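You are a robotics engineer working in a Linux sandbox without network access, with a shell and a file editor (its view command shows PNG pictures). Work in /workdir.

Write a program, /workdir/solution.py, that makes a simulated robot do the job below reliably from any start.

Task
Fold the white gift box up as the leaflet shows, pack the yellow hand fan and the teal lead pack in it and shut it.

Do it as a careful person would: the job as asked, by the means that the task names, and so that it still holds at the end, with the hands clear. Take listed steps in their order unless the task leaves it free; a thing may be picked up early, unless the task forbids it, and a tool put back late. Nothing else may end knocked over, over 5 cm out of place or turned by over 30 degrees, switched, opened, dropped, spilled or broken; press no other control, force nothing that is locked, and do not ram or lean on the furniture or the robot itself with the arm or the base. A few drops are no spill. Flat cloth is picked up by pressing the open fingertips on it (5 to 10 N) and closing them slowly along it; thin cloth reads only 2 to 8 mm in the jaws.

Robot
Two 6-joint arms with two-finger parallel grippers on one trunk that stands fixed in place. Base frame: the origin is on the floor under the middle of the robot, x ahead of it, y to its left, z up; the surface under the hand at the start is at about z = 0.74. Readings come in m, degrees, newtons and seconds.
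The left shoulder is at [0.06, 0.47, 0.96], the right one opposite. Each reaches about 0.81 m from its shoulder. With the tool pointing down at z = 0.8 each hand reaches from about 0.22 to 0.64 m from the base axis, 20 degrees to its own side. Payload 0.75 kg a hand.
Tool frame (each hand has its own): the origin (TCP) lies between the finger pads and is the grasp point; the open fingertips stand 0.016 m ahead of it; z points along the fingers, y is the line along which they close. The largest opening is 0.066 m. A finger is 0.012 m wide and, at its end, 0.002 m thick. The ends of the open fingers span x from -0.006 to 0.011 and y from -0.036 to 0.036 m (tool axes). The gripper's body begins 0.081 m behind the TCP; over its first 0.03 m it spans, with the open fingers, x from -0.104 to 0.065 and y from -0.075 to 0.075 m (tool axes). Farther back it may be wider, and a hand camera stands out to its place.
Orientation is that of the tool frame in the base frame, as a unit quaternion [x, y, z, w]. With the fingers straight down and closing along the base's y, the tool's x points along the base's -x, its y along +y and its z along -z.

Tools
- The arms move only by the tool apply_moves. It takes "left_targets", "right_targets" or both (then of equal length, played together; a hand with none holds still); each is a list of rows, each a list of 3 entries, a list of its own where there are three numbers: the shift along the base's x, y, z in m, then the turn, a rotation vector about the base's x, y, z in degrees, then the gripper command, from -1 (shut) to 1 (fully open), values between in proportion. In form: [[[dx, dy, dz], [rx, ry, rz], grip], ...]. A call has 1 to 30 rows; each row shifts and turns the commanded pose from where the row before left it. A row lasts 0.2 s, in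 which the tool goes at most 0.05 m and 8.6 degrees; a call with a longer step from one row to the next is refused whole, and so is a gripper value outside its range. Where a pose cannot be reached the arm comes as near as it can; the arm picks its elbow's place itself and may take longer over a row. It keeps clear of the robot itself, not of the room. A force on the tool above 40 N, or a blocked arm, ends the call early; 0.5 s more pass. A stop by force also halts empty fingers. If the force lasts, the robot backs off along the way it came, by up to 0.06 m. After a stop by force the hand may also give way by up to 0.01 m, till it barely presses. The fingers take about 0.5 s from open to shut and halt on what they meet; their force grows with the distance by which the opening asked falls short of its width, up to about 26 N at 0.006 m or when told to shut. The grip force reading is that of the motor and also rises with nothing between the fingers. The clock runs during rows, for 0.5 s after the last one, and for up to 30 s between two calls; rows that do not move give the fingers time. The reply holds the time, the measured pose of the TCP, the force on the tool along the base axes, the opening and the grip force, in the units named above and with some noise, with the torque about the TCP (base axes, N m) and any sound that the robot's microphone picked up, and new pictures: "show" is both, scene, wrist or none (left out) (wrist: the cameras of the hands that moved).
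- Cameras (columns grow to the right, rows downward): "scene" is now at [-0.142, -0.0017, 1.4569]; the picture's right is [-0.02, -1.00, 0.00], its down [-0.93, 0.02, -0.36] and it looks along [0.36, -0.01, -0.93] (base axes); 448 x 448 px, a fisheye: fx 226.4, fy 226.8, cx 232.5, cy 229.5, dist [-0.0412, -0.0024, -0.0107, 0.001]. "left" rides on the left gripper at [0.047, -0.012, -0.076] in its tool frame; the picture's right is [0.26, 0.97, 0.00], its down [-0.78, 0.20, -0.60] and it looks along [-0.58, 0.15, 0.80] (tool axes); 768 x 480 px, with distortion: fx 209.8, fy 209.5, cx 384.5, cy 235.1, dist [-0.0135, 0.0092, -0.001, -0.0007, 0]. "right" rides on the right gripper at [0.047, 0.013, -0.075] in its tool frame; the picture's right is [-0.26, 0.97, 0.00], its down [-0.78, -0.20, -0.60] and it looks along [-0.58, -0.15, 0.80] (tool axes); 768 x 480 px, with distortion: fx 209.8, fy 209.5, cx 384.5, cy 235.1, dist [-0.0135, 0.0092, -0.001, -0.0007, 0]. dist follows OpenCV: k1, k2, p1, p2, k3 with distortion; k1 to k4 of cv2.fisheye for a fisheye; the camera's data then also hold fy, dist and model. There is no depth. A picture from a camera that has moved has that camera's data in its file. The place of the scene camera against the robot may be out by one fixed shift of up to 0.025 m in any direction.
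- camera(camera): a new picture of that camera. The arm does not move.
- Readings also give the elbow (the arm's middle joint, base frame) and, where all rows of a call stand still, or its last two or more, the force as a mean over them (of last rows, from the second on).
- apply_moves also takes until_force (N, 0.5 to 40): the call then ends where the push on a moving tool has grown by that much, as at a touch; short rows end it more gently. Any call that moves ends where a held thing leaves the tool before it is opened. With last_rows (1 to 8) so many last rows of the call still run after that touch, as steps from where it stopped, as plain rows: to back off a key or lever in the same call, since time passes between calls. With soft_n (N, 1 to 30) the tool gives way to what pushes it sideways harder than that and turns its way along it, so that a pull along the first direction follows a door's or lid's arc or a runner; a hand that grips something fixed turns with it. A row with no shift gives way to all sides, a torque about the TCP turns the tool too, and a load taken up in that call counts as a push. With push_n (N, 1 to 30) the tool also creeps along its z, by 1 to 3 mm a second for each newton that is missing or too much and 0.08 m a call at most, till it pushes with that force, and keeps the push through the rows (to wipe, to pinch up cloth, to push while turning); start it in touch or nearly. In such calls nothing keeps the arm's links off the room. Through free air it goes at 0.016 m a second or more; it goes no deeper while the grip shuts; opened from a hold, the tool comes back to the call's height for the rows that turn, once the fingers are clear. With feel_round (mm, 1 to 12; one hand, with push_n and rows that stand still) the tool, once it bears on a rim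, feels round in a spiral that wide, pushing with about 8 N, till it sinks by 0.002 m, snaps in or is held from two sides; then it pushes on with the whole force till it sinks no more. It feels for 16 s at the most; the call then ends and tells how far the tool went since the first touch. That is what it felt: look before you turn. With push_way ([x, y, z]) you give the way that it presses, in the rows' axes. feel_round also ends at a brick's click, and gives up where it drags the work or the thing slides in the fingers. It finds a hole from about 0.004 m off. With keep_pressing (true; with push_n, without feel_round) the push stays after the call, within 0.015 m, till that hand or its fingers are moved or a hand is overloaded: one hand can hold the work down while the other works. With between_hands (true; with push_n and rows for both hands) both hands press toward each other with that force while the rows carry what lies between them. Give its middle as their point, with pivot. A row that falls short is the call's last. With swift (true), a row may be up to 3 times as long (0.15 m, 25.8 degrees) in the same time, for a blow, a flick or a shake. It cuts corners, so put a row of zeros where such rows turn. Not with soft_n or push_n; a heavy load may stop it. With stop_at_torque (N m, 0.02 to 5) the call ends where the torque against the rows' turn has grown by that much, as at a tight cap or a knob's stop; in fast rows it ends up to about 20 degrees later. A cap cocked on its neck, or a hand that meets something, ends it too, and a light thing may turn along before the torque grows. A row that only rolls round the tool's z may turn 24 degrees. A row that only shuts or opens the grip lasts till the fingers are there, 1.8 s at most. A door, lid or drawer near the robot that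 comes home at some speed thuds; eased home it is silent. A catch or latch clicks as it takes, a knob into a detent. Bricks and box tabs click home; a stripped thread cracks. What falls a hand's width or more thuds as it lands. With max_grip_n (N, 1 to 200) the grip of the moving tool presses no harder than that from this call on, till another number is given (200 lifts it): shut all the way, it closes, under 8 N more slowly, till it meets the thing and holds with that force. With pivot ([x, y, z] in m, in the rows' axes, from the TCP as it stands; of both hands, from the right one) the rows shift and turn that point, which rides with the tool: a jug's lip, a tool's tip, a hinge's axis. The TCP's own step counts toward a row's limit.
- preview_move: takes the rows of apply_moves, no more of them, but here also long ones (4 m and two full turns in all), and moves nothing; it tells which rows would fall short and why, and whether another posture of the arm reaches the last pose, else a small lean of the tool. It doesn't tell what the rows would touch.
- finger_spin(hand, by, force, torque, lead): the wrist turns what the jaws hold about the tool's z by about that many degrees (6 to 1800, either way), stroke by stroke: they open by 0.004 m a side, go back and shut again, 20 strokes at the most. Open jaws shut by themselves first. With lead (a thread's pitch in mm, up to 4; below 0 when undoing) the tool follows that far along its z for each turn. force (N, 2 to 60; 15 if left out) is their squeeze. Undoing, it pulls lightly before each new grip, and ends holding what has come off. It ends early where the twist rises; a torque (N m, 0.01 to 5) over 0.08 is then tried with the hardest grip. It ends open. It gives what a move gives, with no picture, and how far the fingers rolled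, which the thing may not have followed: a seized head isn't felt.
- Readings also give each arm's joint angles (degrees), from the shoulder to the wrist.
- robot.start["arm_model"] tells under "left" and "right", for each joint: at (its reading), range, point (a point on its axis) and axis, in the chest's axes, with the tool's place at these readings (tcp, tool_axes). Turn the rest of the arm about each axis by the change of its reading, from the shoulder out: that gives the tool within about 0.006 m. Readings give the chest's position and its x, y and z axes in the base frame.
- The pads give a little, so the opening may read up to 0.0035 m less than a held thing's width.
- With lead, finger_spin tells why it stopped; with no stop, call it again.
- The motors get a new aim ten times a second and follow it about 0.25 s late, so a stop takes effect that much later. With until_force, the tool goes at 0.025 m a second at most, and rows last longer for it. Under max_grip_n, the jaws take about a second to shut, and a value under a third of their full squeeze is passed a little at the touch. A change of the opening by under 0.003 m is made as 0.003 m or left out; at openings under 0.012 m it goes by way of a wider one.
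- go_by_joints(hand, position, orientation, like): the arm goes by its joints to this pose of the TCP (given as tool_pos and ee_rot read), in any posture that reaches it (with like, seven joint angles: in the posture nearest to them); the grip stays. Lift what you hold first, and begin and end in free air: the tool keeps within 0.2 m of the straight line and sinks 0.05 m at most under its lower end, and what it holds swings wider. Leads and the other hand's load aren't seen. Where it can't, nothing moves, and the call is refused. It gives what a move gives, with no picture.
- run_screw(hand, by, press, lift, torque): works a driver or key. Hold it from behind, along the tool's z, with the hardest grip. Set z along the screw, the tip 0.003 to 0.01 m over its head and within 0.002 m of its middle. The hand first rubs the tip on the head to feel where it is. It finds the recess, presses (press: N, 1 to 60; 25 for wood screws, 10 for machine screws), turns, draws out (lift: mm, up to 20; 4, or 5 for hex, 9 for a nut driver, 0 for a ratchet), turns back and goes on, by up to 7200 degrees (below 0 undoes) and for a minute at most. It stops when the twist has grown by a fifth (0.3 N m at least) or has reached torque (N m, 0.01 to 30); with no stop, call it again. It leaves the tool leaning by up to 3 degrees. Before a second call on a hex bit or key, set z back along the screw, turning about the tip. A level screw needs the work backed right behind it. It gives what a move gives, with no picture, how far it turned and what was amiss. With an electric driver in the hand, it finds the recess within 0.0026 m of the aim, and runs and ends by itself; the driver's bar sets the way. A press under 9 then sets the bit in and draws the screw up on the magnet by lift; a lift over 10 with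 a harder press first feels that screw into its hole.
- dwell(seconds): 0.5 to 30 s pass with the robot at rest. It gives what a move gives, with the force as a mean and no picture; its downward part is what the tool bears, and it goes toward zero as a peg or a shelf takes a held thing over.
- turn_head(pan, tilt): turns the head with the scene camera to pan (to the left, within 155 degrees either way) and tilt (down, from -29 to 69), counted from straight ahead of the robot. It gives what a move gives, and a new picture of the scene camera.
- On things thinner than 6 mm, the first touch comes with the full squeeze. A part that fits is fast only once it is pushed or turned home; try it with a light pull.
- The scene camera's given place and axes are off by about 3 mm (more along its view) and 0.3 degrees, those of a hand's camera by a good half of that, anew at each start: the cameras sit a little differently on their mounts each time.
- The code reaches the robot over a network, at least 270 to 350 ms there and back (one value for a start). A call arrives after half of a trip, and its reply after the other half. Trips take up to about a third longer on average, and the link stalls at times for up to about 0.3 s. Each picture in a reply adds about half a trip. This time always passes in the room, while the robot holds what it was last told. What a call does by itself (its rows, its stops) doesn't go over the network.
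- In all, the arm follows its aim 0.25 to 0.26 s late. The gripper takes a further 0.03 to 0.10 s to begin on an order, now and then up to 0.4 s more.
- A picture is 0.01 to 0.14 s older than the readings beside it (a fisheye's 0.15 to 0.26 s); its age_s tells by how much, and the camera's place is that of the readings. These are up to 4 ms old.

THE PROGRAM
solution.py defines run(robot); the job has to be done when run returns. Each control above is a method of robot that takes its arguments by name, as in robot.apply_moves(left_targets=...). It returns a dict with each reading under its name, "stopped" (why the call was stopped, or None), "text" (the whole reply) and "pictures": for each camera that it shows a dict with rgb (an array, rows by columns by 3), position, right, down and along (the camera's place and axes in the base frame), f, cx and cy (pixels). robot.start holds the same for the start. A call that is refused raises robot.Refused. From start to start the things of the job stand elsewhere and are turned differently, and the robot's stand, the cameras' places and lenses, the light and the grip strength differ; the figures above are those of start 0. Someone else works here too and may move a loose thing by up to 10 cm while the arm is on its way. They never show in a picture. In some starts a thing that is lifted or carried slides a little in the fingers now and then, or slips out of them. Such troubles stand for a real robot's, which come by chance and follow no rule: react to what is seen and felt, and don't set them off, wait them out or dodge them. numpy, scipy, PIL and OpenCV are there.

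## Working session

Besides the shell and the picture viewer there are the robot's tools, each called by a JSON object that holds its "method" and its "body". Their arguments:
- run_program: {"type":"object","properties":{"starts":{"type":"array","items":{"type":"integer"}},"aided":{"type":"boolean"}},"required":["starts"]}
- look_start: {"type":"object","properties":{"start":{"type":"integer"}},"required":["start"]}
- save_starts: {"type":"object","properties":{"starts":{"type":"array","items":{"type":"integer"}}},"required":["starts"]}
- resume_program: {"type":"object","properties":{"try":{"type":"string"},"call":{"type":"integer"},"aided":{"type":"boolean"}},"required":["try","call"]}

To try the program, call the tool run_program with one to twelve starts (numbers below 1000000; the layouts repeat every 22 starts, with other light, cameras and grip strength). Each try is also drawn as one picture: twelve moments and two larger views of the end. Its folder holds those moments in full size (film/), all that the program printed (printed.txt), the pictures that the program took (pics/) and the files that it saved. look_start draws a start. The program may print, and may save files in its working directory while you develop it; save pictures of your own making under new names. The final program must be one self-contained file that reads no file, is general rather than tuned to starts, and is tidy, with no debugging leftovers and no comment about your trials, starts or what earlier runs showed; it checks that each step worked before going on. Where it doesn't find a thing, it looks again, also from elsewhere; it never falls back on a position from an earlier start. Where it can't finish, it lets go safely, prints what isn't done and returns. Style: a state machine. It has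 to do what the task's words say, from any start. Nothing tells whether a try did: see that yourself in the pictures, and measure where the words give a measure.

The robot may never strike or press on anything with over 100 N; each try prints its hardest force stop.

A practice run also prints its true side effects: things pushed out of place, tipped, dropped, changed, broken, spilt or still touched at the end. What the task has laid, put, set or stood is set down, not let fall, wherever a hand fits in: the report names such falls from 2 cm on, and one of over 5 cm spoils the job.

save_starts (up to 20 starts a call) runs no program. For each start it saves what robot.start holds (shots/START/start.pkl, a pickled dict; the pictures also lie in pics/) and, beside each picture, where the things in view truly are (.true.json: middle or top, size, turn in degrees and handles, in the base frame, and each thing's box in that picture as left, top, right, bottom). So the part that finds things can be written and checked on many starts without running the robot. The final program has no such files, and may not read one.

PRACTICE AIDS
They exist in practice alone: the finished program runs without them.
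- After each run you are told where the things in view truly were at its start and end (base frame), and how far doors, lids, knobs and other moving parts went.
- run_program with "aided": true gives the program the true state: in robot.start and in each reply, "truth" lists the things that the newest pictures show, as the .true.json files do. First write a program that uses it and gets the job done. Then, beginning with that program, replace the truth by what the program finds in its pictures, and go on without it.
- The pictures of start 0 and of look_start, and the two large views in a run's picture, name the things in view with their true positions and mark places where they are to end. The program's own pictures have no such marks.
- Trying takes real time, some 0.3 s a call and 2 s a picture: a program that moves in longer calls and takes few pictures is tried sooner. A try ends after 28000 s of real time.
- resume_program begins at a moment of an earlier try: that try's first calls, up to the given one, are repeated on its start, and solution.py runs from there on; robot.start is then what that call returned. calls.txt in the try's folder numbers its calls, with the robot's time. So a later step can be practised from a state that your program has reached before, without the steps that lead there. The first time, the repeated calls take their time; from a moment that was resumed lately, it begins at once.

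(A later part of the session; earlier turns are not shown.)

```bash
cd /workdir && cat dev/p5_hands.py dev/p6_job.py dev/dbg.py
```

```text
# ---------------------------------------------------------------- working on the box
# Places and directions are given in the box's frame for the left hand, and mirrored for the right.

X, Y = np.array([1.0, 0.0, 0.0]), np.array([0.0, 1.0, 0.0])
OPEN = 66.0


def lean(inward=0, ahead=0):
    """The way the fingers point: down, but turned toward the other hand and toward the lid."""
    return rot_x(-inward) @ rot_y(-ahead) @ -UP


def arc(hinge, out, angle, radius):
    """The point at that radius on a panel that lay along `out` and has been folded up by angle."""
    return hinge + (out * cos(angle) + UP * sin(angle)) * radius


def stretched(hand, pose):
    q = pose.joints(hand)
    return q is None or q[2] < 34 or q[1] > 66


class Hands(Arms):
    """Poses and small moves at the box."""

    def __init__(self, robot):
        super().__init__(robot)
        self.box = None
        self.headroom = 120.0

    def mirror(self, hand):
        return self.box.axes * [1, SIDE[hand], 1]

    def local(self, hand, point):
        return self.box.local(point) * [1, SIDE[hand], 1]

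    def at(self, hand, point, along=-UP, closing=Y, gap=0, finger=0, force=(0, 0, 0), frame=None):
        """A pose with the point between the fingertips, or at the one on the side `finger` (1 or -1) of closing."""
        R, origin = frame or (self.box.axes, self.box.point(0, 0, 0))
        M = R * [1, SIDE[hand], 1]
        axes = tool_axes(M @ along, M @ closing * SIDE[hand])
        return Pose(origin + M @ point - axes[:, 1] * SIDE[hand] * finger * gap / 2, axes, gap, self.mirror(hand) @ force)

    def overhead(self, hand, pose):
        """The pose raised over everything on the table, and drawn in as far as the arm needs."""
        pose = pose.but(tip=[*pose.tip[:2], max(pose.tip[2], TABLE + self.headroom)], force=(0, 0, 0))
        while stretched(hand, pose):
            pose = pose.but(unit(shoulder(hand) - pose.tip) * [8, 8, 0])
        return pose

    def travel(self, goals, **options):
        """Takes each hand up, across by its joints, and down to its goal."""
        paths = {}
        for hand, goal in goals.items():
            ends = [self.overhead(hand, pose) for pose in (self.goal[hand], goal)]
            a, b = (pose.joints(hand) for pose in ends)
            paths[hand] = [ends[0]]
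            for share in np.linspace(0, 1, 5)[1:]:
                p, R = forward(hand, a + (b - a) * share)
                paths[hand].append(self.overhead(hand, Pose(p + R @ TIP, R, goal.gap)))
            paths[hand].append(goal)
        self.sure(self.move(paths, step=45, turn=8.3, **options))

    def sure(self, moved):
        if not moved:
            raise Trouble('a move was stopped: ' + str(self.reply['stopped']))

    def aside(self, hand):
        """A pose out of the other hand's way, with the box in the camera's view."""
        return self.at(hand, [10, 200, self.headroom + 20], lean(10), Y - 0.15 * X, OPEN)

    def hold(self, hand, x, y, along, closing=Y, brace=(0, 0, 0)):
        """Presses the box on the table with the shut fingertips; brace is a side force against the other hand's."""
        pose = self.at(hand, [x, y, CARD + 1.5], along, closing)
        while stretched(hand, pose):
            pose = pose.but(axes=to_matrix(2 * unit(np.cross(UP, shoulder(hand) - pose.tip))) @ pose.axes)
        self.travel({hand: pose.but(8 * UP)})
        self.settle(hand)
        self.sure(self.move({hand: [pose, pose.but(force=-13 * UP), pose.but(force=self.mirror(hand) @ brace - 13 * UP)]}, step=4))

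    def let_go(self, hand):
        """Lifts a hand that holds the box down and takes it aside."""
        pose = self.pose(hand).but(gap=self.goal[hand].gap)
        self.sure(self.move({hand: [pose, pose.but(15 * UP), self.overhead(hand, pose)]}))
        self.travel({hand: self.aside(hand)}, rest=1, show='wrist')

    def scoop(self, hand, hinge, out, length, tilt=8, depth=24):
        """Lifts a flat panel by its edge with the pad of one open finger, and pinches it upright.

        Gives a maker of poses for that finger on the panel's arc. A try that slips leaves the edge a
        little raised, which gives the next one a better purchase."""
        def finger(angle, radius, push=0, down=0, gap=OPEN, tilt=tilt):
            force = -arc(0, out, angle, push) - down * UP
            return self.at(hand, arc(centre, out, angle, radius), -arc(0, out, 90 - tilt, 1), out, gap, 1, force)

        for _ in range(4):
            centre = np.array([*hinge, 0.0])
            self.travel({hand: finger(0, length + 3.5).but(8 * UP)})
            self.settle(hand)
            self.sure(self.move({hand: [finger(0, length + 3.5), finger(0, length + 3.5, down=2.5), finger(0, length, 4, 2)]}, step=4, rest=2))
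            pose = self.pose(hand)
            touch = self.local(hand, pose.tip + pose.axes[:, 1] * SIDE[hand] * OPEN / 2) - centre
            self.note('edge', touch)
            centre = centre + touch @ UP * UP + np.clip(touch @ out - length, -2, 2) * out
            self.sure(self.move({hand: [finger(0, length, 3.5, 1)] + [finger(angle, length, 3) for angle in (0, 3, 15, 27, 39, 51, 63)]}))
            self.sure(self.move({hand: [finger(72, length - 4), finger(80, length - 24), finger(83, length - depth, gap=26)]}, step=10, rest=1))
            self.sure(self.move({hand: finger(87, length - depth, gap=0, tilt=3)}, step=10, rest=3))
            if self.gap(hand) > 0.4:
                return finger
            self.note('MISSED')
        raise Trouble(f'the {hand} hand could not lift a panel off the table')

    def look(self, cameras, doubt=None, place=(20, 20, 8)):
        """Fits the box's place, and the folds named in doubt, to new pictures."""
        views = [self.view(camera) for camera in cameras]
        return self.sight.fit(views, self.box, (25, 15, 8, 4, 3), place, doubt)

    def note(self, *what):
        pass


# ---------------------------------------------------------------- the job

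SIDE_HINGE = np.array([0, HALF_L, CARD / 2])
TWIST = {'back': 157, 'front': 133}
WORK_X = 390.0      # the box stands this far ahead, so that the front wall clears the robot's trunk


class Job(Hands):

    def survey(self):
        for hand in HANDS:
            self.jump(hand, Pose([330, SIDE[hand] * 330, 960], rot_z(-SIDE[hand] * 45) @ tool_axes(-UP, Y), OPEN))
        self.call('turn_head', pan=0, tilt=62)
        views = [self.view('scene')]
        self.box = find_blank(views[0])
        middle = np.clip(self.box.place[1], -60, 60)
        for x, y, z, inward, ahead, spin in ((330, 200, 900, 0, 0, 80), (420, 130, 880, 35, 20, 40),
                                             (380, 130, 860, 10, -10, 0), (310, 130, 850, 30, 0, 50)):
            self.move({hand: Pose([x, middle + s * y, z], rot_x(-s * inward) @ rot_y(-ahead) @ rot_z(-s * spin) @ tool_axes(-UP, Y), OPEN)
                       for hand, s in SIDE.items()}, rest=1, show='wrist')
            views += [self.view(hand) for hand in HANDS]
        for hand in HANDS:
            own = [view for view in views if view.name == hand]
            self.sight.fingertips[hand] = (own[0], fingertip_pixels(own))
        self.sight.fit(views, self.box, (40, 30, 20, 12, 6, 3, 3), learn=True)
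        for hand in HANDS:
            self.goal[hand] = self.pose(hand).but(gap=OPEN)

    def crease_wing(self, hand):
        """Scoops a wing off the table and irons it onto the lid, so that it stands up by itself."""
        finger = self.scoop(hand, (190, 110), Y, 65.5)
        self.sure(self.move({hand: [finger(88, 42, gap=30)] + [finger(angle, 42, gap=36) for angle in (100, 120, 140, 158)] + [finger(172, 42, down=3, gap=36)]}, step=12, rest=1))
        self.sure(self.move({hand: [finger(*at, gap=50) for at in ((150, 46), (125, 62), (105, 85), (85, 105))]}, step=20, rest=2, show='wrist'))
        self.box.folds[hand + ' wing'] = 92

    def wing_grip(self, hand, back=0, lid=0, wing=88, gap=0, out=0, force=(0, 0, 0), place=None):
        """The pose that holds a wing, with the back wall at one angle and the lid at another to the table."""
        box = Box(self.box.place if place is None else place, {**self.box.folds, 'back': back, 'lid': lid - back, hand + ' wing': wing})
        along = -X * sin(6) - Y * cos(6)
        self.shape = box
        return self.at(hand, [181, 135, 0] - along * out, along, -UP, gap, 0, force, box.frames()[hand + ' wing'])

    def pinch_wing(self, hand, back=0, lid=0):
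        self.travel({hand: self.wing_grip(hand, back, lid, 88, 50, 55)})
        self.sure(self.move({hand: [self.wing_grip(hand, back, lid, 88, 50), self.wing_grip(hand, back, lid)]}, step=15, rest=3))
        if self.gap(hand) < 0.4:
            raise Trouble(f'the {hand} wing is not in the jaws')

    def release_wing(self, hand, back=0, lid=0):
        self.sure(self.move({hand: [self.wing_grip(hand, back, lid, 88, 40), self.wing_grip(hand, back, lid, 88, 40, 45)]}, step=15))

    def carry(self, hand, place, back=0, lid=0):
        places = [self.box.place + (np.array(place) - self.box.place) * share for share in np.linspace(0, 1, 5)]
        self.sure(self.move({hand: [self.wing_grip(hand, back, lid, place=p) for p in places]}, step=10, turn=3, rest=1))
        self.box.place = places[-1]

    def wings(self):
        hand = 'left' if self.box.place[2] > 0 else 'right'
        other = self.far = OTHER[hand]
        self.travel({hand: self.aside(hand)})
        self.hold(other, 70, 30, lean(28, 12))
        self.crease_wing(hand)
        self.pinch_wing(hand)
        self.let_go(other)
        self.carry(hand, [290, 0, 0])
        self.release_wing(hand)
        self.look([other])
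        self.hold(hand, 70, 30, lean(24, 12))
        self.crease_wing(other)

    def back_wall(self):
        hand, other = self.far, OTHER[self.far]

        def grip(back, lid, wing, bend=0, press=0):
            force = (UP * cos(back) - X * sin(back)) * bend - arc(0, X, back, press)
            return self.wing_grip(hand, back, lid, wing, force=force)

        def presser(back, lid):
            return self.at(other, arc(arc(np.array([HALF_W, 70, CARD + 2]), X, back, HEIGHT), X, lid, 12), lean(14))

        self.pinch_wing(hand)
        self.hold(other, -6, 25, lean(14))
        for p in [grip(20, 20, 70, 1), grip(45, 42, 45, 1), grip(65, 45, 35, 1.5), grip(45, 5, 35), grip(45, -5, 40),
                  grip(70, 0, 50, 2, 2), grip(92, 5, 60, 2.5, 2), grip(106, 10, 70, 2.5, 2)]:
            self.sure(self.move({hand: p}, step=8, turn=4, rest=1, show='wrist'))
        self.sure(self.move({other: [self.pose(other).but(gap=0), presser(150, 26).but(95 * UP)]}))
        self.sure(self.move({hand: [grip(130, 18, 80, 2, 1), grip(150, 26, 88, 2.5)]}, step=8, turn=4))
        self.sure(self.move({other: presser(150, 26).but(4 * UP)}, rest=1, show='wrist'))
        for down in (6, 12, 18):
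            self.sure(self.move({hand: grip(164, 31, 88, 1), other: presser(164, 31).but(force=-down * UP)}, step=6, rest=2, show='wrist'))
        self.sure(self.move({hand: grip(155, 28, 88, 2), other: presser(150, 26).but(20 * UP)}))
        self.travel({other: self.aside(other)})
        self.sure(self.move({hand: [grip(145, 22, 88, 1.8), grip(120, 12, 88, 1), grip(88, 3, 88)]}, step=10, rest=1))
        self.carry(hand, [WORK_X + 8, 0, 0], 82, 3)
        self.sure(self.move({hand: grip(86, 3, 88)}, step=10, rest=1))
        self.release_wing(hand, 86, 3)
        self.headroom = 175
        self.travel({hand: self.aside(hand) for hand in HANDS}, rest=1, show='wrist')
        self.box.folds.update({'back': 85, 'lid': -80, 'left back ear': -22, 'right back ear': -22})
        self.look(HANDS, {'back': 8, 'lid': 8, 'left wing': 8, 'right wing': 8, 'left back ear': 10, 'right back ear': 10})

    def front_wall(self):
        hand, other = 'right', 'left'
        self.hold(other, 40, 36, lean(10, 2), -X, -2 * X)
        self.scoop(hand, (-53.5, 55), -X, 75, tilt=5)

        def pusher(angle, y=76, radius=56, down=0):
            self.shape = Box(self.box.place, {**self.box.folds, 'front': min(angle, 165)})
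            point = arc(np.array([-53.5, y, 0]), -X, angle, radius) - arc(0, -X, angle + 90, 2)
            return self.at(hand, point, lean(8, 12), -X, 30, 1, -down * UP)

        self.sure(self.move({hand: [pusher(86, 55), pusher(86)] + [pusher(angle) for angle in (100, 120, 140, 155)] + [pusher(166, down=7)]}, step=10, rest=1, show='wrist'))
        for down in (12, 18):
            self.sure(self.move({hand: pusher(166, down=down)}, rest=2, show='wrist'))
        self.sure(self.move({hand: [pusher(145), pusher(120), pusher(95), pusher(85, radius=95)]}, step=12))
        self.box.folds.update({'front': 84, 'left front ear': -25, 'right front ear': -25})
        self.travel({hand: self.aside(hand)}, rest=1, show='wrist')
        self.let_go(other)
        self.look(HANDS, {'front': 8, 'back': 8, 'lid': 8, **{f'{h} {w} ear': 10 for h in HANDS for w in ('front', 'back')}})

    def ear_grip(self, hand, wall, ear, slant=88, gap=0, out=0, force=(0, 0, 0)):
        """The pose that holds an ear from above, with the ear and its wall at these angles."""
        s = 1 if wall == 'back' else -1
        self.shape = Box(self.box.place, {**self.box.folds, wall: slant, f'{hand} {wall} ear': ear})
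        along = -s * X * cos(12) - Y * sin(12)
        point = np.array([s * (HALF_W + 49), 149, 0]) + s * X * out
        return self.at(hand, point, along, -UP * s, gap, 0, force, self.shape.frames()[f'{hand} {wall} ear'])

    def ears(self, wall):
        """Pinches both ears of a wall from above and twists them in."""
        slant, rest = self.box.folds[wall], 0.59 * (TWIST[wall] - 12)

        def grip(hand, *angles, **more):
            return self.ear_grip(hand, wall, *angles, **more)

        start = {hand: self.box.folds[f'{hand} {wall} ear'] for hand in HANDS}
        self.travel({hand: grip(hand, start[hand], slant, 36, 45) for hand in HANDS})
        self.settle(*HANDS)
        self.sure(self.move({hand: [grip(hand, start[hand], slant, 36), grip(hand, start[hand], slant)] for hand in HANDS}, step=12, rest=3))
        if min(map(self.gap, HANDS)) < 0.4:
            raise Trouble(f'an ear of the {wall} wall is not in the jaws')
        self.sure(self.move({hand: [grip(hand, ear) for ear in np.linspace(start[hand], 80, 8)[1:]] for hand in HANDS}, rest=1, show='wrist'))
        for hand in HANDS:
            self.sure(self.move({hand: [grip(hand, ear) for ear in np.linspace(80, TWIST[wall], 5)[1:]]}, rest=1, show='wrist'))
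            self.sure(self.move({hand: [grip(hand, ear) for ear in np.linspace(TWIST[wall], rest, 4)[1:]]}))
        self.sure(self.move({hand: [grip(hand, rest, gap=22), grip(hand, rest, gap=22, out=45)] for hand in HANDS}, step=15, rest=1))
        self.travel({hand: self.aside(hand) for hand in HANDS}, rest=1, show='wrist')
        self.box.folds.update({f'{hand} {wall} ear': rest for hand in HANDS})
        self.look(HANDS, {'front': 8, 'back': 8, 'lid': 8, **{f'{h} {w} ear': 10 for h in HANDS for w in ('front', 'back')}})

    def squeeze_front_ears(self):
        """Straddles the front wall and its ears with both hands, and squeezes the ears flat against it."""
        def jaws(x, y, gap, z=48):
            return {hand: self.at(hand, [x, y, z], lean(8), -X, gap, 1) for hand in HANDS}

        def both(*steps):
            return {hand: [step[hand] for step in steps] for hand in HANDS}

        self.travel(jaws(-64, 158, 38))
        self.settle(*HANDS)
        self.sure(self.move(both(jaws(-64, 125, 38), jaws(-58, 98, 32), jaws(-55, 90, 11)), step=8, rest=3, show='wrist'))
        self.sure(self.move(both(jaws(-55, 98, 30), jaws(-55, 125, 32), jaws(-58, 150, 38)), step=8, rest=1))
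        self.travel({hand: self.aside(hand) for hand in HANDS}, rest=1, show='wrist')
        self.box.folds.update({hand + ' front ear': 88 for hand in HANDS})
        self.look(HANDS, {'front': 8, 'back': 8, 'lid': 8, **{f'{h} {w} ear': 10 for h in HANDS for w in ('front', 'back')}})

    def side_pose(self, hand, outer, top, inner, radius, gap=0, tool=None, finger=0, off=0, ahead=4, force=(0, 0, 0)):
        """A pose at the inner side wall, with the outer wall, the top strip and the inner wall at these angles to the table."""
        self.shape = Box(self.box.place, {**self.box.folds, hand + ' outer': outer, hand + ' top': top - outer, hand + ' inner': inner - top})
        point = arc(arc(arc(SIDE_HINGE, Y, outer, 75.1), Y, top, 4.7), Y, inner, radius) - arc(0, Y, inner + 90, off)
        tool = inner if tool is None else tool
        return self.at(hand, point, X * sin(ahead) - arc(0, Y, tool, 1), -arc(0, Y, tool + 90, 1), gap, finger, force)

    def crease_side(self, hand):
        """Creases the top of a side wall.

        The inner crease is the weaker one, so the jaws clamp it flat while the other is folded."""
        at = partial(self.side_pose, hand)
        self.scoop(hand, (0, 198), Y, 73.5, tilt=5, depth=64)
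        self.sure(self.move({hand: [at(*angles, 9) for angles in ((20, 28, 88), (45, 50, 89), (70, 72, 90), (89, 89, 90))]}, step=10, rest=1, show='wrist'))
        self.sure(self.move({hand: [at(89, 89, 90, radius, 14, finger=-1, off=1) for radius in (9, -6)]}, step=6, rest=1))
        self.sure(self.move({hand: at(88, 90, 90, -6)}, rest=3, show='wrist'))
        self.sure(self.move({hand: [at(outer, tool, tool, -6) for outer, tool in ((65, 92), (40, 96), (20, 100), (7, 104))]}, step=8, rest=1, show='wrist'))
        self.sure(self.move({hand: [at(outer, tool, tool, -6) for outer, tool in ((25, 104), (42, 107), (58, 114), (42, 106))] + [at(42, 106, 106, -6, 20)]}, step=8, rest=1, show='wrist'))
        self.sure(self.move({hand: at(38, 104, 100, 95, 36)}, step=15, rest=1, show='wrist'))

    def square_back(self, hand):
        """Holds the back wall upright, and the box down, by an ear."""
        slant, ear = self.box.folds['back'], self.box.folds[hand + ' back ear']
        self.travel({hand: self.ear_grip(hand, 'back', ear, slant, 36, 45)})
        self.settle(hand)
        self.sure(self.move({hand: [self.ear_grip(hand, 'back', ear, slant, 36), self.ear_grip(hand, 'back', ear, slant)]}, step=12, rest=3))
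        self.sure(self.move({hand: self.ear_grip(hand, 'back', 86, 91, force=-2 * UP)}, step=4, turn=3, rest=1, show='wrist'))
        self.sure(self.move({hand: self.pose(hand).but(gap=0, force=self.mirror(hand) @ (-1.5 * Y - 13 * UP))}, rest=1, show='wrist'))

    def roll_side(self, hand):
        """Raises the outer wall with one finger, and with the other rolls the inner wall over the ears into the box."""
        def lifting(outer, radius=64, tool=35):
            self.shape = Box(self.box.place, {**self.box.folds, hand + ' outer': max(outer, 30), hand + ' top': 51, hand + ' inner': 14})
            point = arc(SIDE_HINGE, Y, outer, radius) - arc(0, Y, outer + 90, 1)
            return self.at(hand, point, -arc(0, Y, tool, 1), -arc(0, Y, tool + 90, 1), OPEN, 1)

        def rolling(inner, tool, radius, ahead):
            tip = self.local(hand, self.side_pose(hand, 90, 170, inner, radius, off=0.75).tip)
            return self.side_pose(hand, 90, 170, inner, radius, (119 - tip[1]) / sin(tool), tool, -1, 0.75, ahead, -0.5 * Y)

        self.sure(self.move({hand: [self.side_pose(hand, 30, 81, 95, 105, 40, 60, 0, 25, 0), lifting(22, 140), lifting(12, 115)]}, step=20, show='wrist'))
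        self.sure(self.move({hand: [lifting(17, 72), lifting(42, 66), lifting(65), lifting(80), lifting(90, tool=40)]}, step=8, rest=1, show='wrist'))
        for step in ((165, 42, 24, 0), (185, 50, 27, 4), (210, 64, 32, 9), (235, 80, 36, 15), (252, 88, 38, 15), (261, 90, 38, 15)):
            self.sure(self.move({hand: rolling(*step)}, step=6, turn=4, rest=1, show='both', sliding=True))

    def seat_side(self, hand):
        """Squeezes the double wall lightly and wipes down along it, till its tabs click into the floor."""
        def straddle(z, gap, down=0):
            return self.at(hand, [0, 116, z], lean(0, 15), Y, gap, 0, -down * UP)

        clicks = self.clicks
        for grip in (12, 16, 20):
            self.sure(self.move({hand: straddle(42, 14)}, sliding=True, show='both'))
            self.sure(self.move({hand: straddle(42, 0)}, rest=6, sliding=True, max_grip_n=grip, show='both'))
            self.move({hand: [straddle(42, 0, grip), straddle(28, 0, grip)]}, step=3, rest=1, sliding=True, show='both')
            self.sure(self.move({hand: self.pose(hand).but(gap=15)}, rest=2, sliding=True, max_grip_n=200, show='both'))
            if self.clicks > clicks:
                return self.sure(self.move({hand: straddle(110, 20)}, step=15, show='both'))
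        raise Trouble(f'the {hand} side wall did not click')
import pickle,time,traceback,sys
np.set_printoptions(precision=1,suppress=True,linewidth=200)
def short(n): return n if ' ' not in n else ''.join(w[0] for w in n.split())
TN={'back wall':'back','front wall':'front','lid':'lid','tuck flap':'flap'}
for _h in HANDS:
    for a,b in(('front ear','front ear'),('back ear','back ear'),('lid wing','wing'),('outer wall','outer'),('wall top','top'),('inner wall','inner')): TN[_h+' '+a]=_h+' '+b
def caller():
    f=sys._getframe(2); n=[]
    while f and len(n)<2:
        if f.f_code.co_name[0]!='_' and f.f_code.co_name not in('move','call','sure','view','_row','note','<dictcomp>','<listcomp>','body','run','<module>','_run_code','_run_module_code','_run_module','run_path'): n.append(f.f_code.co_name[:10])
        f=f.f_back
    return '<'.join(n)
class Dbg(Packing):
    SKIP=('robot','reply','log','sight','goal','box','t0','n0','quiet','mute','shape','tt','last','tag','side_grip')
    def __init__(s,robot):
        s.n0=0; s.log=[]; s.tag=''; s.quiet=False; s.mute=False; s.tf={}; s.tb=None; s.last={}; s.tt={}; s.gauge=np.zeros(3)
        Job.__init__(s,robot); s.t0=time.time(); s.truth(robot.start)
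    def truth(s,r):
        for t in r.get('truth') or []:
            n=t['name'].replace('white gift box','').strip(); s.tt[n]=t
            if 'now' in t: s.tf[TN.get(n,n)]=t['now']
            if n=='': s.tb=(round(t['centre'][0]*1000),round(t['centre'][1]*1000),t['yaw']+90,t.get('tilt'))
    def changes(s):
        now={short(k):round(v) for k,v in s.tf.items()}; now['box']=s.tb
        d={k:v for k,v in now.items() if (v!=s.last.get(k) if k=='box' else abs(v-s.last.get(k,0))>1)}; s.last.update(d)
        return ' '.join('%s=%s'%kv for kv in sorted(d.items())).replace(', ',',')
    def note(s,*a): print('  .',*a)
    def call(s,control,**a):
        r=Job.call(s,control,**a); s.truth(r); s.tag=caller()
        s.log.append(dict(tag=s.tag,control=control,r=r,goal={h:vars(g) for h,g in s.goal.items()},error=dict(s.sight.error),tf=dict(s.tf),tb=s.tb,tt=dict(s.tt),n=s.n0+len(s.log)+1,gauge=s.gauge,state=pickle.dumps(s.state())))
        snd=[l for l in r['text'].split('\n') if 'sound' in l or 'click' in l or 'hear' in l or 'reach' in l]
        if snd or r['stopped']: print('  !!',s.n0+len(s.log),r['stopped'],snd)
        return r
    def move(s,paths,**k):
        ok=Job.move(s,paths,**k); c=s.changes() if s.tb else ''; t=''
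        for h in paths:
            if s.box is None: break
            p=s.pose(h); e=(p.tip-s.goal[h].tip)@s.mirror(h)
            if not s.quiet and('travel' not in s.tag or np.abs(e).max()>6): t+=' %s e%s'%(h[0],e.round().astype(int))+(' w%.1f'%p.gap if s.goal[h].gap<10 and p.gap>.3 else '')
        if t or(c and not s.mute): print('#%d'%(s.n0+len(s.log)),s.tag+t,'|',c)
        return ok
    def survey(s):
        q=s.quiet; s.quiet=True; r=Job.survey(s); s.quiet=q
        if s.tb: s.gauge=s.box.place-s.tb[:3]
        print('box',s.box.place,'gauge',s.gauge); return r
    def look(s,cameras,doubt=None,*a,**k):
        n=Job.look(s,cameras,doubt,*a,**k)
        if s.log: s.log[-1]['state']=pickle.dumps(s.state())
        print('  look',s.n0+len(s.log),'t%.0f'%s.reply['time_s'],s.box.place.round(),'err',s.box.place-s.gauge-s.tb[:3] if s.tb else '',sum(n.values()),' '.join('%s=%.0f/%.0f(%d)'%(short(f),s.box.folds[f],s.tf.get(f,np.nan),n[f]) for f in doubt or {})); return n
    def state(s):
        d={k:v for k,v in vars(s).items() if k not in s.SKIP}
        d.update(goal={h:vars(g) for h,g in s.goal.items()},error=s.sight.error,box=s.box and vars(s.box)); return d
    def restore(s,blob,n):
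        import base64
        d=pickle.loads(base64.b64decode(blob)); s.n0=n
        s.goal={h:Pose(**g) for h,g in d.pop('goal').items()}; s.sight.error=d.pop('error'); s.box=Box(**d.pop('box')); vars(s).update(d); s.changes()
    def done(s):
        if s.log: s.log[-1]['state']=pickle.dumps(s.state())
        pickle.dump(s.log,open('log.pkl','wb')); print('real %.0f'%(time.time()-s.t0),s.tb,' '.join('%s=%.0f'%(short(n),v) for n,v in sorted(s.tf.items()) if abs(v)>1))
def run(robot):
    m=Dbg(robot)
    if 'STATE' in globals(): m.restore(*STATE)
    try: body(m)
    except Exception: print(traceback.format_exc().strip().split('\n')[-1][:200],[f.name+':%d'%f.lineno for f in traceback.extract_tb(sys.exc_info()[2])][1:])
    finally: m.done()
```

```bash
cd /workdir && cat dev/p3_see.py dev/t3.py dev/dry.py dev/state.py dev/viewer.py dev/lg.py dev/ov.py dev/sheet.py
```

```text
# ---------------------------------------------------------------- seeing

def is_mat(c):
    return (c[..., 1] > 1.3 * c[..., 0] + 3) & (c[..., 1] > 1.02 * c[..., 2]) & (c[..., 0] < 95)


def is_card(c, white):
    return (c[..., 0] > 0.78 * c[..., 1]) & (c[..., 2] > 0.68 * c[..., 1]) & (c[..., 1] > 0.36 * white)


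class View:
    """One picture, with the camera's pose as it was read and as it is reckoned to be."""

    def __init__(self, name, reply):
        picture = reply['pictures'][name]
        self.name, self.lens = name, picture
        self.rgb = cv2.GaussianBlur(np.asarray(picture['rgb'], np.float32), (0, 0), 0.7)
        u, _, v = np.linalg.svd(np.array([picture['right'], picture['down'], picture['along']]).T)
        self.read = (np.array(picture['position']) * 1000, u @ v)
        self.at, self.axes = self.read
        self.joints = joint_readings(reply, name) if name in HANDS else None
        self.slack = np.zeros(6)
        self.white = 170.0

    def corrected(self, error):
        """The camera's pose, given the errors of the joints' zeros and of its mount."""
        at, axes = self.read
        if self.joints is None:
            return at + error[:3], to_matrix(error[3:]) @ axes
        p0, R0 = forward(self.name, self.joints)
        p, R = forward(self.name, self.joints + error[:6])
        return p + R @ ((at - p0) @ R0 + error[6:9]), R @ to_matrix(error[9:]) @ R0.T @ axes

    def locate(self, error):
        at, axes = self.corrected(error)
        self.at, self.axes = at + self.slack[:3], to_matrix(self.slack[3:]) @ axes

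    def pixels(self, points):
        return self.through_lens((np.asarray(points) - self.at) @ self.axes)

    def through_lens(self, q):
        d = self.lens['dist']
        if self.lens['model'] == 'fisheye':
            r = np.hypot(q[..., 0], q[..., 1]) + 1e-9
            angle = np.arctan2(r, q[..., 2])
            k = angle * np.polyval([d[3], d[2], d[1], d[0], 1], angle ** 2) / r
            x, y = q[..., 0] * k, q[..., 1] * k
        else:
            depth = np.maximum(q[..., 2], 0.01)
            a, b = q[..., 0] / depth, q[..., 1] / depth
            r2 = np.minimum(a * a + b * b, 9)
            k = np.polyval([d[4], d[1], d[0], 1], r2)
            x = a * k + 2 * d[2] * a * b + d[3] * (r2 + 2 * a * a)
            y = b * k + d[2] * (r2 + 2 * b * b) + 2 * d[3] * a * b
        return np.stack([self.lens['cx'] + self.lens['f'] * x, self.lens['cy'] + self.lens['fy'] * y], -1)

    def colours(self, pixels):
        pixels = np.clip(pixels, -50, 2000).astype(np.float32)
        return cv2.remap(self.rgb, pixels[..., 0], pixels[..., 1], cv2.INTER_LINEAR)

    def from_above(self, xs, ys, height):
        x, y = np.meshgrid(xs, ys, indexing='ij')
        return self.colours(self.pixels(np.stack([x, y, np.full_like(x, TABLE + height)], -1)))


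def joint_readings(reply, hand):
    return np.array(reply[hand + '_joint angles'])[[0, 1, 3, 4, 5, 6]]


def find_blank(view):
    """Rough place of the flat blank in a picture of the scene camera, or None."""
    step, reach = 4.0, 85
    xs, ys = np.arange(-200, 1000, step), np.arange(-700, 700, step)
    top = view.from_above(xs, ys, CARD)
    mat = is_mat(top)
    card = is_card(top, 170) & (cv2.blur(mat.astype(np.float32), (61, 61)) > 0.03)
    evidence = card.astype(np.float32) - mat
    best = (0.45, None)
    for yaw in range(-180, 180, 3):
        shape = np.zeros((2 * reach + 1, 2 * reach + 1), np.uint8)
        for *_, outline in PANELS.values():
            cv2.fillPoly(shape, [np.round((outline @ rot_z(yaw)[:2, :2].T)[:, ::-1] / step + reach).astype(np.int32)], 1)
        pattern = 2.0 * shape - cv2.dilate(shape, np.ones((13, 13)))
        score = cv2.matchTemplate(evidence, pattern.astype(np.float32), cv2.TM_CCORR) / np.abs(pattern).sum()
        i, j = np.unravel_index(score.argmax(), score.shape)
        if score[i, j] > best[0]:
            best = (score[i, j], Box([xs[i + reach], ys[j + reach], yaw]))
    return best[1]


def fingertip_pixels(views):
    """The near corners of the two open fingertips, from several pictures of one hand's camera."""
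    view = views[0]
    lightest = np.max([v.rgb[..., 1] for v in views], axis=0)
    found = []
    for s in (1, -1):
        guess = np.round(fingertip_guess(view, s, np.zeros(12))).astype(int)
        patch = lightest[guess[1] - 16:guess[1] + 17, guess[0] - 16:guess[0] + 17]
        patch = cv2.resize(patch, None, fx=4, fy=4, interpolation=cv2.INTER_LINEAR)
        dark, light = np.percentile(patch, (4, 70))
        v, u = np.nonzero(patch < (dark + light) / 2)
        outward = (-0.7 * s, -0.7) if s * SIDE[view.name] < 0 else (-0.25 * s, -0.97)
        k = np.argmax(u * outward[0] + v * outward[1])
        clear = light > 2.2 * dark and 4 < u[k] < 128 and 4 < v[k] < 128
        found.append(guess - 16 + (np.array([u[k], v[k]]) + 0.5) / 4 - 0.5 if clear else None)
    return found


def fingertip_guess(view, s, error):
    p, R = forward(view.name, view.joints + error[:6])
    at, axes = view.corrected(error)
    return view.through_lens((p + R @ [8.5, 33.0 * s, 16.0] - at) @ axes)


def model_edges(view, frames):
    """The edge samples in view: their numbers, places, pixels, pixel normals, and whether card lies behind."""
    R = np.array([frames[name][0] for name in NAMES])[EDGE_PANEL]
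    at = np.einsum('nij,nj->ni', R, EDGE_AT) + np.array([frames[name][1] for name in NAMES])[EDGE_PANEL]
    out, face = np.einsum('nij,nj->ni', R, EDGE_OUT), R[:, :, 2]
    facing = (face * unit(view.at - at)).sum(1)
    at = at + face * np.sign(facing)[:, None] * CARD / 2
    pixel = view.pixels(at)
    along = unit(view.pixels(at + np.cross(face, out)) - pixel)
    normal = view.pixels(at + out) - pixel
    normal = unit(normal - along * (normal * along).sum(1)[:, None])
    height, width = view.rgb.shape[:2]
    distance = np.linalg.norm(at - view.at, axis=1)
    seen = ((np.abs(facing) > 0.12) & ((at - view.at) @ view.axes[:, 2] > 0.3 * distance)
            & (pixel > 4).all(1) & (pixel < [width - 5, height - 5]).all(1))
    k = np.nonzero(seen)[0]
    aside = unit(out[k] - unit(at[k] - view.at) * (out[k] * unit(at[k] - view.at)).sum(1)[:, None]) * 3
    hidden = first_hit(frames, view.at, at[k]) < 1 - 8 / distance[k]
    behind = first_hit(frames, view.at, at[k] + aside) < np.inf
    k, behind = k[~hidden], behind[~hidden]
    return k, at[k], pixel[k], normal[k], behind


def match_edges(view, frames, reach):
    """For each edge sample, where the picture shows the edge: number, place, normal and miss in pixels."""
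    k, at, pixel, normal, behind = model_edges(view, frames)
    k, at, pixel, normal = k[~behind], at[~behind], pixel[~behind], normal[~behind]
    if not len(k):
        return k, at, normal, np.zeros(0)
    steps = np.arange(-reach - 4, reach + 4.1, 0.5)
    profile = view.colours(pixel[:, None] + steps[:, None] * normal[:, None])
    drop = profile[:, 6:-10, 0] - profile[:, 10:-6, 0]
    drop *= is_card(profile[:, :-16], view.white) & is_mat(profile[:, 16:])
    rows, best = np.arange(len(k)), drop.argmax(1)
    good = (drop[rows, best] > 15) & (best > 0) & (best < drop.shape[1] - 1)
    best = np.clip(best, 1, drop.shape[1] - 2)
    a, b, c = drop[rows, best - 1], drop[rows, best], drop[rows, best + 1]
    miss = steps[8:-8][best] + 0.25 * (a - c) / np.minimum(a - 2 * b + c, -1e-6) * ((a > 0) & (c > 0))
    return k[good], at[good], normal[good], miss[good]


class Sight:
    """Fits the box model to pictures, and learns on the way how far the arms and cameras are out."""

    PRIOR = {'left': [1.5, 1.5, 1.5, 3, 3, 3, 2, 2, 2, 0.25, 0.25, 0.25], 'scene': [15, 15, 15, 0.3, 0.3, 0.3]}
    PRIOR['right'] = PRIOR['left']
    SLACK = np.array([0.7, 0.7, 0.7, 0.12, 0.12, 0.12])

    def __init__(self):
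        self.error = {name: np.zeros(len(prior)) for name, prior in self.PRIOR.items()}
        self.fingertips = {}

    def _camera_slope(self, view):
        """How the camera's pose changes with each error."""
        error = self.error[view.name]
        at, axes = view.corrected(error)
        moved = [view.corrected(error + 0.01 * e) for e in np.eye(len(error))]
        return np.array([np.r_[a - at, to_vector(R @ axes.T)] for a, R in moved]).T / 0.01

    def _fingertip_rows(self, hand):
        view, found = self.fingertips[hand]
        error = self.error[hand]
        for s, pixel in zip((1, -1), found):
            if pixel is not None:
                guess = fingertip_guess(view, s, error)
                yield np.array([fingertip_guess(view, s, error + 0.01 * e) - guess for e in np.eye(12)]).T / 0.01, pixel - guess

    def fit(self, views, box, reaches, place_doubt=(30, 30, 10), fold_doubt=None, learn=False):
        """Moves box onto the pictures. Gives the edge points that agree, per panel."""
        start, fold_doubt = box.copy(), fold_doubt or {}
        names = list(self.PRIOR) if learn else []
        doubt = [place_doubt, [fold_doubt.get(name, 0.01) for name in FOLDS]]
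        doubt += [self.PRIOR[name] for name in names] + [self.SLACK] * len(views)
        ends = np.cumsum([len(d) for d in doubt])
        span = [slice(end - len(d), end) for end, d in zip(ends, doubt)]
        weight = 1 / np.concatenate(doubt) ** 2
        for reach in reaches:
            off = [box.place - start.place, [box.folds[name] - start.folds[name] for name in FOLDS]]
            off = np.concatenate(off + [self.error[name] for name in names] + [v.slack for v in views])
            frames, slopes, misses, panels = box.frames(), [], [], []
            for view, own in zip(views, span[-len(views):]):
                view.locate(self.error[view.name])
                k, at, normal, miss = match_edges(view, frames, reach)
                pixel = view.pixels(at)
                shift = np.stack([((view.pixels(at + 0.1 * e) - pixel) * normal).sum(1) / 0.1 for e in np.eye(3)], 1)

                def turn(centre):
                    return np.radians(np.cross(at - centre, shift))

                slope = np.zeros((len(k), len(off)))
                slope[:, :3] = np.c_[shift[:, :2], turn(box.point(0, 0, 0))[:, 2]]
                for j, name in enumerate(FOLDS):
                    R, t = frames[name]
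                    axis = R @ np.cross(PANELS[name][2], UP)
                    slope[:, 3 + j] = turn(R @ PANELS[name][1] + t) @ axis * CARRIES[EDGE_PANEL[k], j]
                slope[:, own] = -np.c_[shift, turn(view.at)]
                if learn:
                    slope[:, span[2 + names.index(view.name)]] = slope[:, own] @ self._camera_slope(view)
                slopes.append(slope), misses.append(miss), panels.append(EDGE_PANEL[k])
            slope, miss, panels = np.vstack(slopes), np.concatenate(misses), np.concatenate(panels)
            fixed, pull = np.diag(weight), -weight * off
            for hand in self.fingertips if learn else ():
                block = span[2 + names.index(hand)]
                for rows, gap in self._fingertip_rows(hand):
                    fixed[block, block] += rows.T @ rows / 0.7 ** 2
                    pull[block] += rows.T @ gap / 0.7 ** 2
            step = np.zeros(len(off))
            for scale in np.geomspace(reach, max(reach / 8, 0.6), 6):
                trust = 1 / (1 + ((miss - slope @ step) / scale) ** 2) ** 2
                step = np.linalg.solve(fixed + (slope.T * trust) @ slope, pull + slope.T @ (trust * miss))
            box.place += step[:3]
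            for name, change in zip(FOLDS, step[span[1]]):
                box.folds[name] += change
            for name, block in zip(names, span[2:]):
                self.error[name] = self.error[name] + step[block]
            for view, own in zip(views, span[-len(views):]):
                view.slack = view.slack + step[own]
        for view in views:
            view.locate(self.error[view.name])
        agree = panels[np.abs(miss - slope @ step) < 1.2]
        return {name: int((agree == i).sum()) for i, name in enumerate(NAMES)}


import sys
exec(open('/workdir/dev/dry.py').read().split("if __name__=='__main__':\n    a=sys")[0])
exec(open('/workdir/dev/st.py').read()); import base64; d=pickle.loads(base64.b64decode(STATE[0]))
m=Dry(d['box']['place']); m.box.folds.update(d['box']['folds']); m.headroom=d['headroom']; m.tb=(376,-2,4); m.gauge=0; m.eyes=sys.argv[2] if len(sys.argv)>2 else ''
m.goal={h:Pose(**g) for h,g in d['goal'].items()}; m.q={h:m.goal[h].joints(h) for h in HANDS}; m.shape=None; m.reply['left_ft_force']=0
if len(sys.argv)>3: m.only=list(map(int,sys.argv[3:]))
exec(open('/workdir/dev/%s.py'%sys.argv[1]).read()); body(m)
if m.ims: sheet(m.ims,5)
"""dry.py x,y,yaw|all step,step [eyes] [moves] : kinematic dry run, reports reach and clearance, draws the end pose of moves"""
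import sys,os
exec(open(os.path.dirname(os.path.abspath(__file__))+'/viewer.py').read().split("if __name__")[0])
for f in('p5_hands','p6_job','p7_pack','dbg')+tuple(os.environ.get('X','').split()): exec(open(f'{D}/{f}.py').read())
LAY=[(365,-142,-29),(305,-15,-31),(312,18,4),(331,29,-7),(338,-105,30),(341,78,-24),(259,34,-14),(337,9,-9),(296,-35,-16),(299,-58,-15),(323,2,-30),(291,80,13),(318,58,-6),(332,-47,0),(254,22,5),(297,-46,2),(283,-63,-4),(281,18,-10),(287,-13,-6),(329,-56,24),(282,-70,-24),(286,-5,-23)]
class Dry(Packing):
    def __init__(s,place):
        s.box=Box(place); s.clicks=0; s.ims=[]; s.t=0; s.n=0; s.eyes=''; s.only=None; s.headroom=120; s.shape=None; s.mute=False; s.near='right'
        s.goal={h:Pose([310,SIDE[h]*130+np.clip(place[1],-60,60),850],rot_x(-SIDE[h]*30)@rot_z(-SIDE[h]*50)@tool_axes(-UP,Y),66) for h in HANDS}; s.q={h:s.goal[h].joints(h) for h in HANDS}
        s.reply={'text':'click','stopped':None}
    def pose(s,h): return s.goal[h]
    def settle(s,*a): pass
    def gap(s,h): return max(s.goal[h].gap,1)
    def felt(s,h): return s.goal[h].force
    def call(s,*a,**k): pass
    def look(s,*a,**k): return dict.fromkeys(NAMES,50)
    def move(s,paths,step=30,turn=7,rest=0,**k):
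        tag=caller(); s.n+=1; s.clicks+=1; W={}; free='travel' in tag or 'let_go' in tag
        paths={h:p if isinstance(p,list) else [p] for h,p in paths.items()}
        B=box_solids(s.shape if s.shape and not free else s.box)
        for i in range(max(map(len,paths.values()))):
            legs={h:(s.goal[h],p[min(i,len(p)-1)]) for h,p in paths.items()}
            n=1+int(max(max(np.linalg.norm(b.tip-a.tip)/step,np.linalg.norm(to_vector(b.axes@a.axes.T))/turn) for a,b in legs.values())); s.t+=n*.2
            for j in range(1,n+1):
                for h,(a,b) in legs.items():
                    s.goal[h]=a.toward(b,j/n); q=s.goal[h].joints(h,s.q[h])
                    if q is None: W[h+' UNREACH']=s.goal[h].tip; continue
                    if (q<JOINT_MIN).any() or (q>JOINT_MAX).any() or np.abs(q-s.q[h]).max()>60: W[h+' LIMIT']=q.round()
                    if q[4]<15: W[h+' singular']=min(W.get(h+' singular',99),round(q[4]))
                    if q[2]<30: W[h+' stretched']=round(q[2])
                    s.q[h]=q
                if (j==n or j%3==0) and not s.mute:
                    S={h:hand_solids(s.goal[h],h) for h in HANDS}
                    hits=[('L'+a,'R'+b,d) for a,b,d in near(S['left'],S['right'],24)]
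                    for h in paths:
                        hits+=[(h[0]+a,b,d) for a,b,d in near(S[h],ROOM,22) if not(b=='table' and(a[0]=='f' or d>12))]
                        if free: hits+=[(h[0]+a,b,d) for a,b,d in near(S[h],B,3) if not(a[0]=='f' and b=='floor')]
                    for a,b,d in hits: W[a+'/'+b]=min(W.get(a+'/'+b,99),d)
        s.t+=0.9+rest*.2
        for h in HANDS if not s.mute else():
            for a,b,d in near(hand_solids(s.goal[h],h),B,5):
                if a[0]!='f' or a=='fore' or (d<.01 and os.environ.get('F')): W[h[0]+a+'/'+b]=d
        if W and not s.mute: print(' ',s.n,tag,str(W).replace("'",'').replace('array',''))
        if(s.only is None and not free) or s.n in(s.only or()): s.ims+=[draw(s.shape if s.shape and not free else s.box,s.goal,s.box.axes@EYES[e],text='%d %s'%(s.n,tag),size=(260,240),scale=.6) for e in s.eyes if not s.mute]
        if free: s.shape=None
        return True
if __name__=='__main__':
    a=sys.argv[1]
    for place in LAY if a=='all' else [LAY[int(i)] for i in a.split(',')]:
        m=Dry(place); m.eyes=sys.argv[3] if len(sys.argv)>3 else ''; print(LAY.index(place),place)
        if len(sys.argv)>4: m.only=list(map(int,sys.argv[4:]))
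        for step in sys.argv[2].split(','): m.mute=step[0]=='_'; eval('m.'+step.lstrip('_').replace(';',',')+('' if step[-1]==')' else '()'))
    print('time',round(m.t))
    if m.ims: sheet(m.ims,5 if len(m.eyes)==1 else 6 if len(m.eyes)==3 else 4)
import sys,pickle,glob,base64
L=pickle.load(open(sorted(glob.glob(f'/workdir/runs/{sys.argv[1]}*'))[-1]+'/log.pkl','rb'))
l=[l for l in L if l['n']==int(sys.argv[2])][0]
open('/workdir/dev/st.py','w').write('STATE=(%r,%d)\n'%(base64.b64encode(l['state']),l['n'])); print(l['tag'],l['r']['time_s'])
import os,pickle,sys
D=os.path.dirname(os.path.abspath(__file__))
if 'Pose' not in globals():
    for f in('p1_arm','p2_box','p3_see','p4_move'): exec(open(f'{D}/{f}.py').read())
from scipy.spatial import ConvexHull
def cub(x,y,z): return np.array([[a,b,c] for a in x for b in y for c in z],float)
def parts(gap):
    P={}
    for s in(1,-1):
        P['f%+d'%s]=np.vstack([cub((-3.5,8.5),(0,2),(16,)),cub((-32,32),(5,26),(-50,)),cub((-25,25),(5,22),(-78,))])*[1,s,1]+[0,s*gap/2,0]
    P['rail']=cub((-33,28),(-75,75),(-78,-101)); P['cam']=cub((28,65),(-25,25),(-72,-95)); P['d405']=cub((-104,-33),(-22,22),(-88,-135)); P['body']=cub((-30,30),(-30,30),(-101,-200))
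    return P
def hand_solids(pose,hand=None):
    p=pose.tip-pose.axes@TIP; S={k:v@pose.axes.T+p for k,v in parts(pose.gap).items()}
    if hand:
        q=pose.joints(hand,np.array([50,30,90,0,60,0]))
        if q is not None:
            e,w,R,ax=chain(hand,q); c=cub((-25,25),(-25,25),(-25,25)); S['fore']=np.vstack([c+e,c+w])
    return S
def box_solids(box):
    return {n:np.vstack([np.c_[PANELS[n][3],np.full(len(PANELS[n][3]),z)] for z in(-.75,.75)])@R.T+t for n,(R,t) in box.frames().items()}
def dist(A,B):
    """GJK-like (Frank-Wolfe) distance between convex point sets; 0 when they overlap"""
    x=A.mean(0)-B.mean(0); S=[]
    from scipy.optimize import nnls
    for i in range(30):
        s=A[np.argmin(A@x)]-B[np.argmax(B@x)]
        if x@x-x@s<1e-2*max(np.linalg.norm(x),1e-3): break
        S.append(s); M=np.array(S).T; w,_=nnls(np.vstack([M,np.full(len(S),1e4)]),np.r_[0,0,0,1e4]); x=M@w/w.sum(); S=[a for a,b in zip(S,w) if b>0]
        if x@x<1e-4: return 0.
    return float(np.linalg.norm(x))
def near(A,B,lim=6):
    out=[]
    for a,P in A.items():
        for b,Q in B.items():
            if ((P.min(0)-Q.max(0)>lim)|(Q.min(0)-P.max(0)>lim)).any(): continue
            d=dist(P,Q)
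            if d<lim: out.append((a,b,round(d,1)))
    return out
ROOM={'table':cub((100,800),(-700,700),(700,740)),'plate':cub((-100,180),(-600,600),(810,830))}
def draw(box,poses,eye,centre=None,size=(330,300),scale=0.8,text=''):
    eye=unit(eye); r=unit(np.cross(UP if abs(eye[2])<.99 else [1,0,0],eye)); u=np.cross(eye,r); c=box.point(20,0,80) if centre is None else centre
    im=np.full((size[1],size[0],3),(60,110,60),np.uint8); Z=np.full(im.shape[:2],-1e9)
    S=[(v,(255,255,255) if 'ear' not in n and 'wing' not in n else (200,220,255)) for n,v in box_solids(box).items()]+[(cub((100,180),(-300,300),(810,830)),(60,60,60))]
    for h,p in poses.items(): S+=[(v,((230,120,90) if h=='left' else (90,120,230)) if k[0]=='f' and k!='fore' else (130,130,140)) for k,v in hand_solids(p,h).items()]
    for v,col in S:
        H=ConvexHull(v,qhull_options='QJ'); q=np.c_[size[0]/2+(v-c)@r*scale,size[1]/2-(v-c)@u*scale,(v-c)@eye]
        for t,e in zip(H.simplices,H.equations):
            if e[:3]@eye<=1e-3: continue
            m=np.zeros(im.shape[:2],np.uint8); cv2.fillConvexPoly(m,np.round(q[t,:2]*8).astype(np.int32),1,shift=3); yy,xx=np.nonzero(m)
            if not len(yy): continue
            try: k=np.linalg.solve(np.c_[q[t,:2],np.ones(3)],q[t,2])
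            except Exception: continue
            z=np.clip(k[0]*xx+k[1]*yy+k[2],q[t,2].min(),q[t,2].max()); ok=z>Z[yy,xx]; Z[yy[ok],xx[ok]]=z[ok]
            im[yy[ok],xx[ok]]=np.array(col)*(0.62+0.38*(e[:3]@unit(eye+0.7*u+0.4*r)))
    cv2.putText(im,text,(3,12),0,.4,(255,255,0)); return im
def sheet(ims,cols,name='/workdir/v.png'):
    ims=ims+[np.zeros_like(ims[0])]*(-len(ims)%cols)
    cv2.imwrite(name,np.vstack([np.hstack(ims[i:i+cols]) for i in range(0,len(ims),cols)])[...,::-1])
def logged(l):
    r=l['r']; P={}
    for h in HANDS:
        p,R=forward(h,joint_readings(r,h)+l['error'][h][:6]); P[h]=Pose(p+R@TIP,R,r[h+'_width']*1000)
    b=Box(np.array(l['tb'][:3],float)+l.get('gauge',0),{n:l['tf'].get(n,0) for n in FOLDS}); return b,P
EYES={'f':[-1,0,0.001],'l':[0,1,0.001],'r':[0,-1,0.001],'t':[0,0,1],'a':[-1,0.8,0.8],'b':[-1,-0.8,0.8],'c':[0.6,1,0.7],'k':[1,0,0.001]}
if __name__=='__main__':
    import glob
    L=pickle.load(open(sorted(glob.glob(f'/workdir/runs/{sys.argv[1]}*'))[-1]+'/log.pkl','rb')); ims=[]
    for a in sys.argv[3:]:
        for i in (range(*map(int,a.split(':'))) if ':' in a else [int(a)]):
            l=[l for k,l in enumerate(L) if l.get('n',k+1)==i][0]; b,P=logged(l)
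            ims+=[draw(b,P,b.axes@EYES[e],text='%d %s'%(i,l['tag'])) for e in sys.argv[2]]
    sheet(ims,4 if len(sys.argv[2])!=3 else 3)
"""lg.py RUN a b [names] : per-call forces, tips and true folds"""
import sys,glob
exec(open('/workdir/dev/viewer.py').read().split("if __name__")[0])
np.set_printoptions(precision=1,suppress=True,linewidth=200)
L=pickle.load(open(sorted(glob.glob(f'/workdir/runs/{sys.argv[1]}*'))[-1]+'/log.pkl','rb'))
sh=lambda n: n if ' ' not in n else ''.join(w[0] for w in n.split())
for l in L:
    if int(sys.argv[2])<=l['n']<=int(sys.argv[3]):
        r=l['r']; st=pickle.loads(l['state']); b=Box(**st['box']); _,P=logged(l) if l['tb'] else (0,{})
        print(l['n'],l['tag'][:14].ljust(14),'t%.0f'%r['time_s'],*['%s %s g%.1f F%s'%(h[0],b.local(P[h].tip),P[h].gap,np.round(r[h+'_ft_force']).astype(int)) for h in HANDS],l['tb'],*['%s=%.0f'%(sh(k),v) for k,v in l['tf'].items() if sh(k) in sys.argv[4:]])
"""ov.py RUN n[:hand].. : wrist picture of call n with the model drawn in (gauge-corrected truth)"""
import sys,glob
exec(open('/workdir/dev/viewer.py').read().split("if __name__")[0])
L=pickle.load(open(sorted(glob.glob(f'/workdir/runs/{sys.argv[1]}*'))[-1]+'/log.pkl','rb')); ims=[]
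for a in sys.argv[2:]:
    n,_,c=a.partition(':'); l=[l for l in L if l['n']==int(n)][0]
    for h in l['r']['pictures']:
        if c and h[0]!=c[0]: continue
        v=View(h,l['r']); v.locate(l['error'][h]); st=pickle.loads(l['state']); b=Box(**st['box']) if 'own' in c or l['tb'] is None else logged(l)[0]
        im=(255*(l['r']['pictures'][h]['rgb']/255)**.75).astype(np.uint8); k=2 if 'z' not in c else 4; im=cv2.resize(im,None,fx=k,fy=k,interpolation=cv2.INTER_CUBIC)
        if 'raw' not in c:
          for p in model_edges(v,b.frames())[2]: cv2.circle(im,tuple(np.round((p+.5)*k-.5).astype(int)),1,(255,0,0),-1)
        if h=='scene': im=cv2.resize(im[70*k:270*k,72*k:392*k],(768,480))
        else:
            im=im[::-1,::-1]
            im=cv2.resize(im,(768,480),interpolation=cv2.INTER_AREA) if 'z' not in c else cv2.resize(im[130*k:370*k,192*k:576*k],(768,480),interpolation=cv2.INTER_AREA)
        im=im.copy(); cv2.putText(im,f"{n} {h} {l['tag']}",(3,14),0,.5,(255,255,0)); ims.append(im)
sheet(ims,min(2,len(ims)))
import sys,glob
from PIL import Image, ImageDraw
import numpy as np
run=sorted(glob.glob('/workdir/runs/'+sys.argv[1]+'*'))[-1]; cols=int(sys.argv[2]); sc=float(sys.argv[3])
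fs=[]
for a in sys.argv[4:]:
    fs+=sorted(f for f in glob.glob(f'{run}/pics/*{a}*.png'))
w,h=int(768*sc),int(480*sc)
W=Image.new('RGB',(w*cols,h*((len(fs)-1)//cols+1)))
for i,f in enumerate(fs):
    im=Image.open(f)
    if 'scene' in f: im=im.crop((112,70,352,220))
    else: im=im.rotate(180)
    im=im.resize((w,h),Image.BICUBIC); im=Image.fromarray((255*(np.array(im)/255)**0.75).astype(np.uint8))
    ImageDraw.Draw(im).text((4,4),f.split('/')[-1][:-4],fill=(255,255,0)); W.paste(im,(i%cols*w,i//cols*h))
W.save('/workdir/v.png'); print(len(fs))
```

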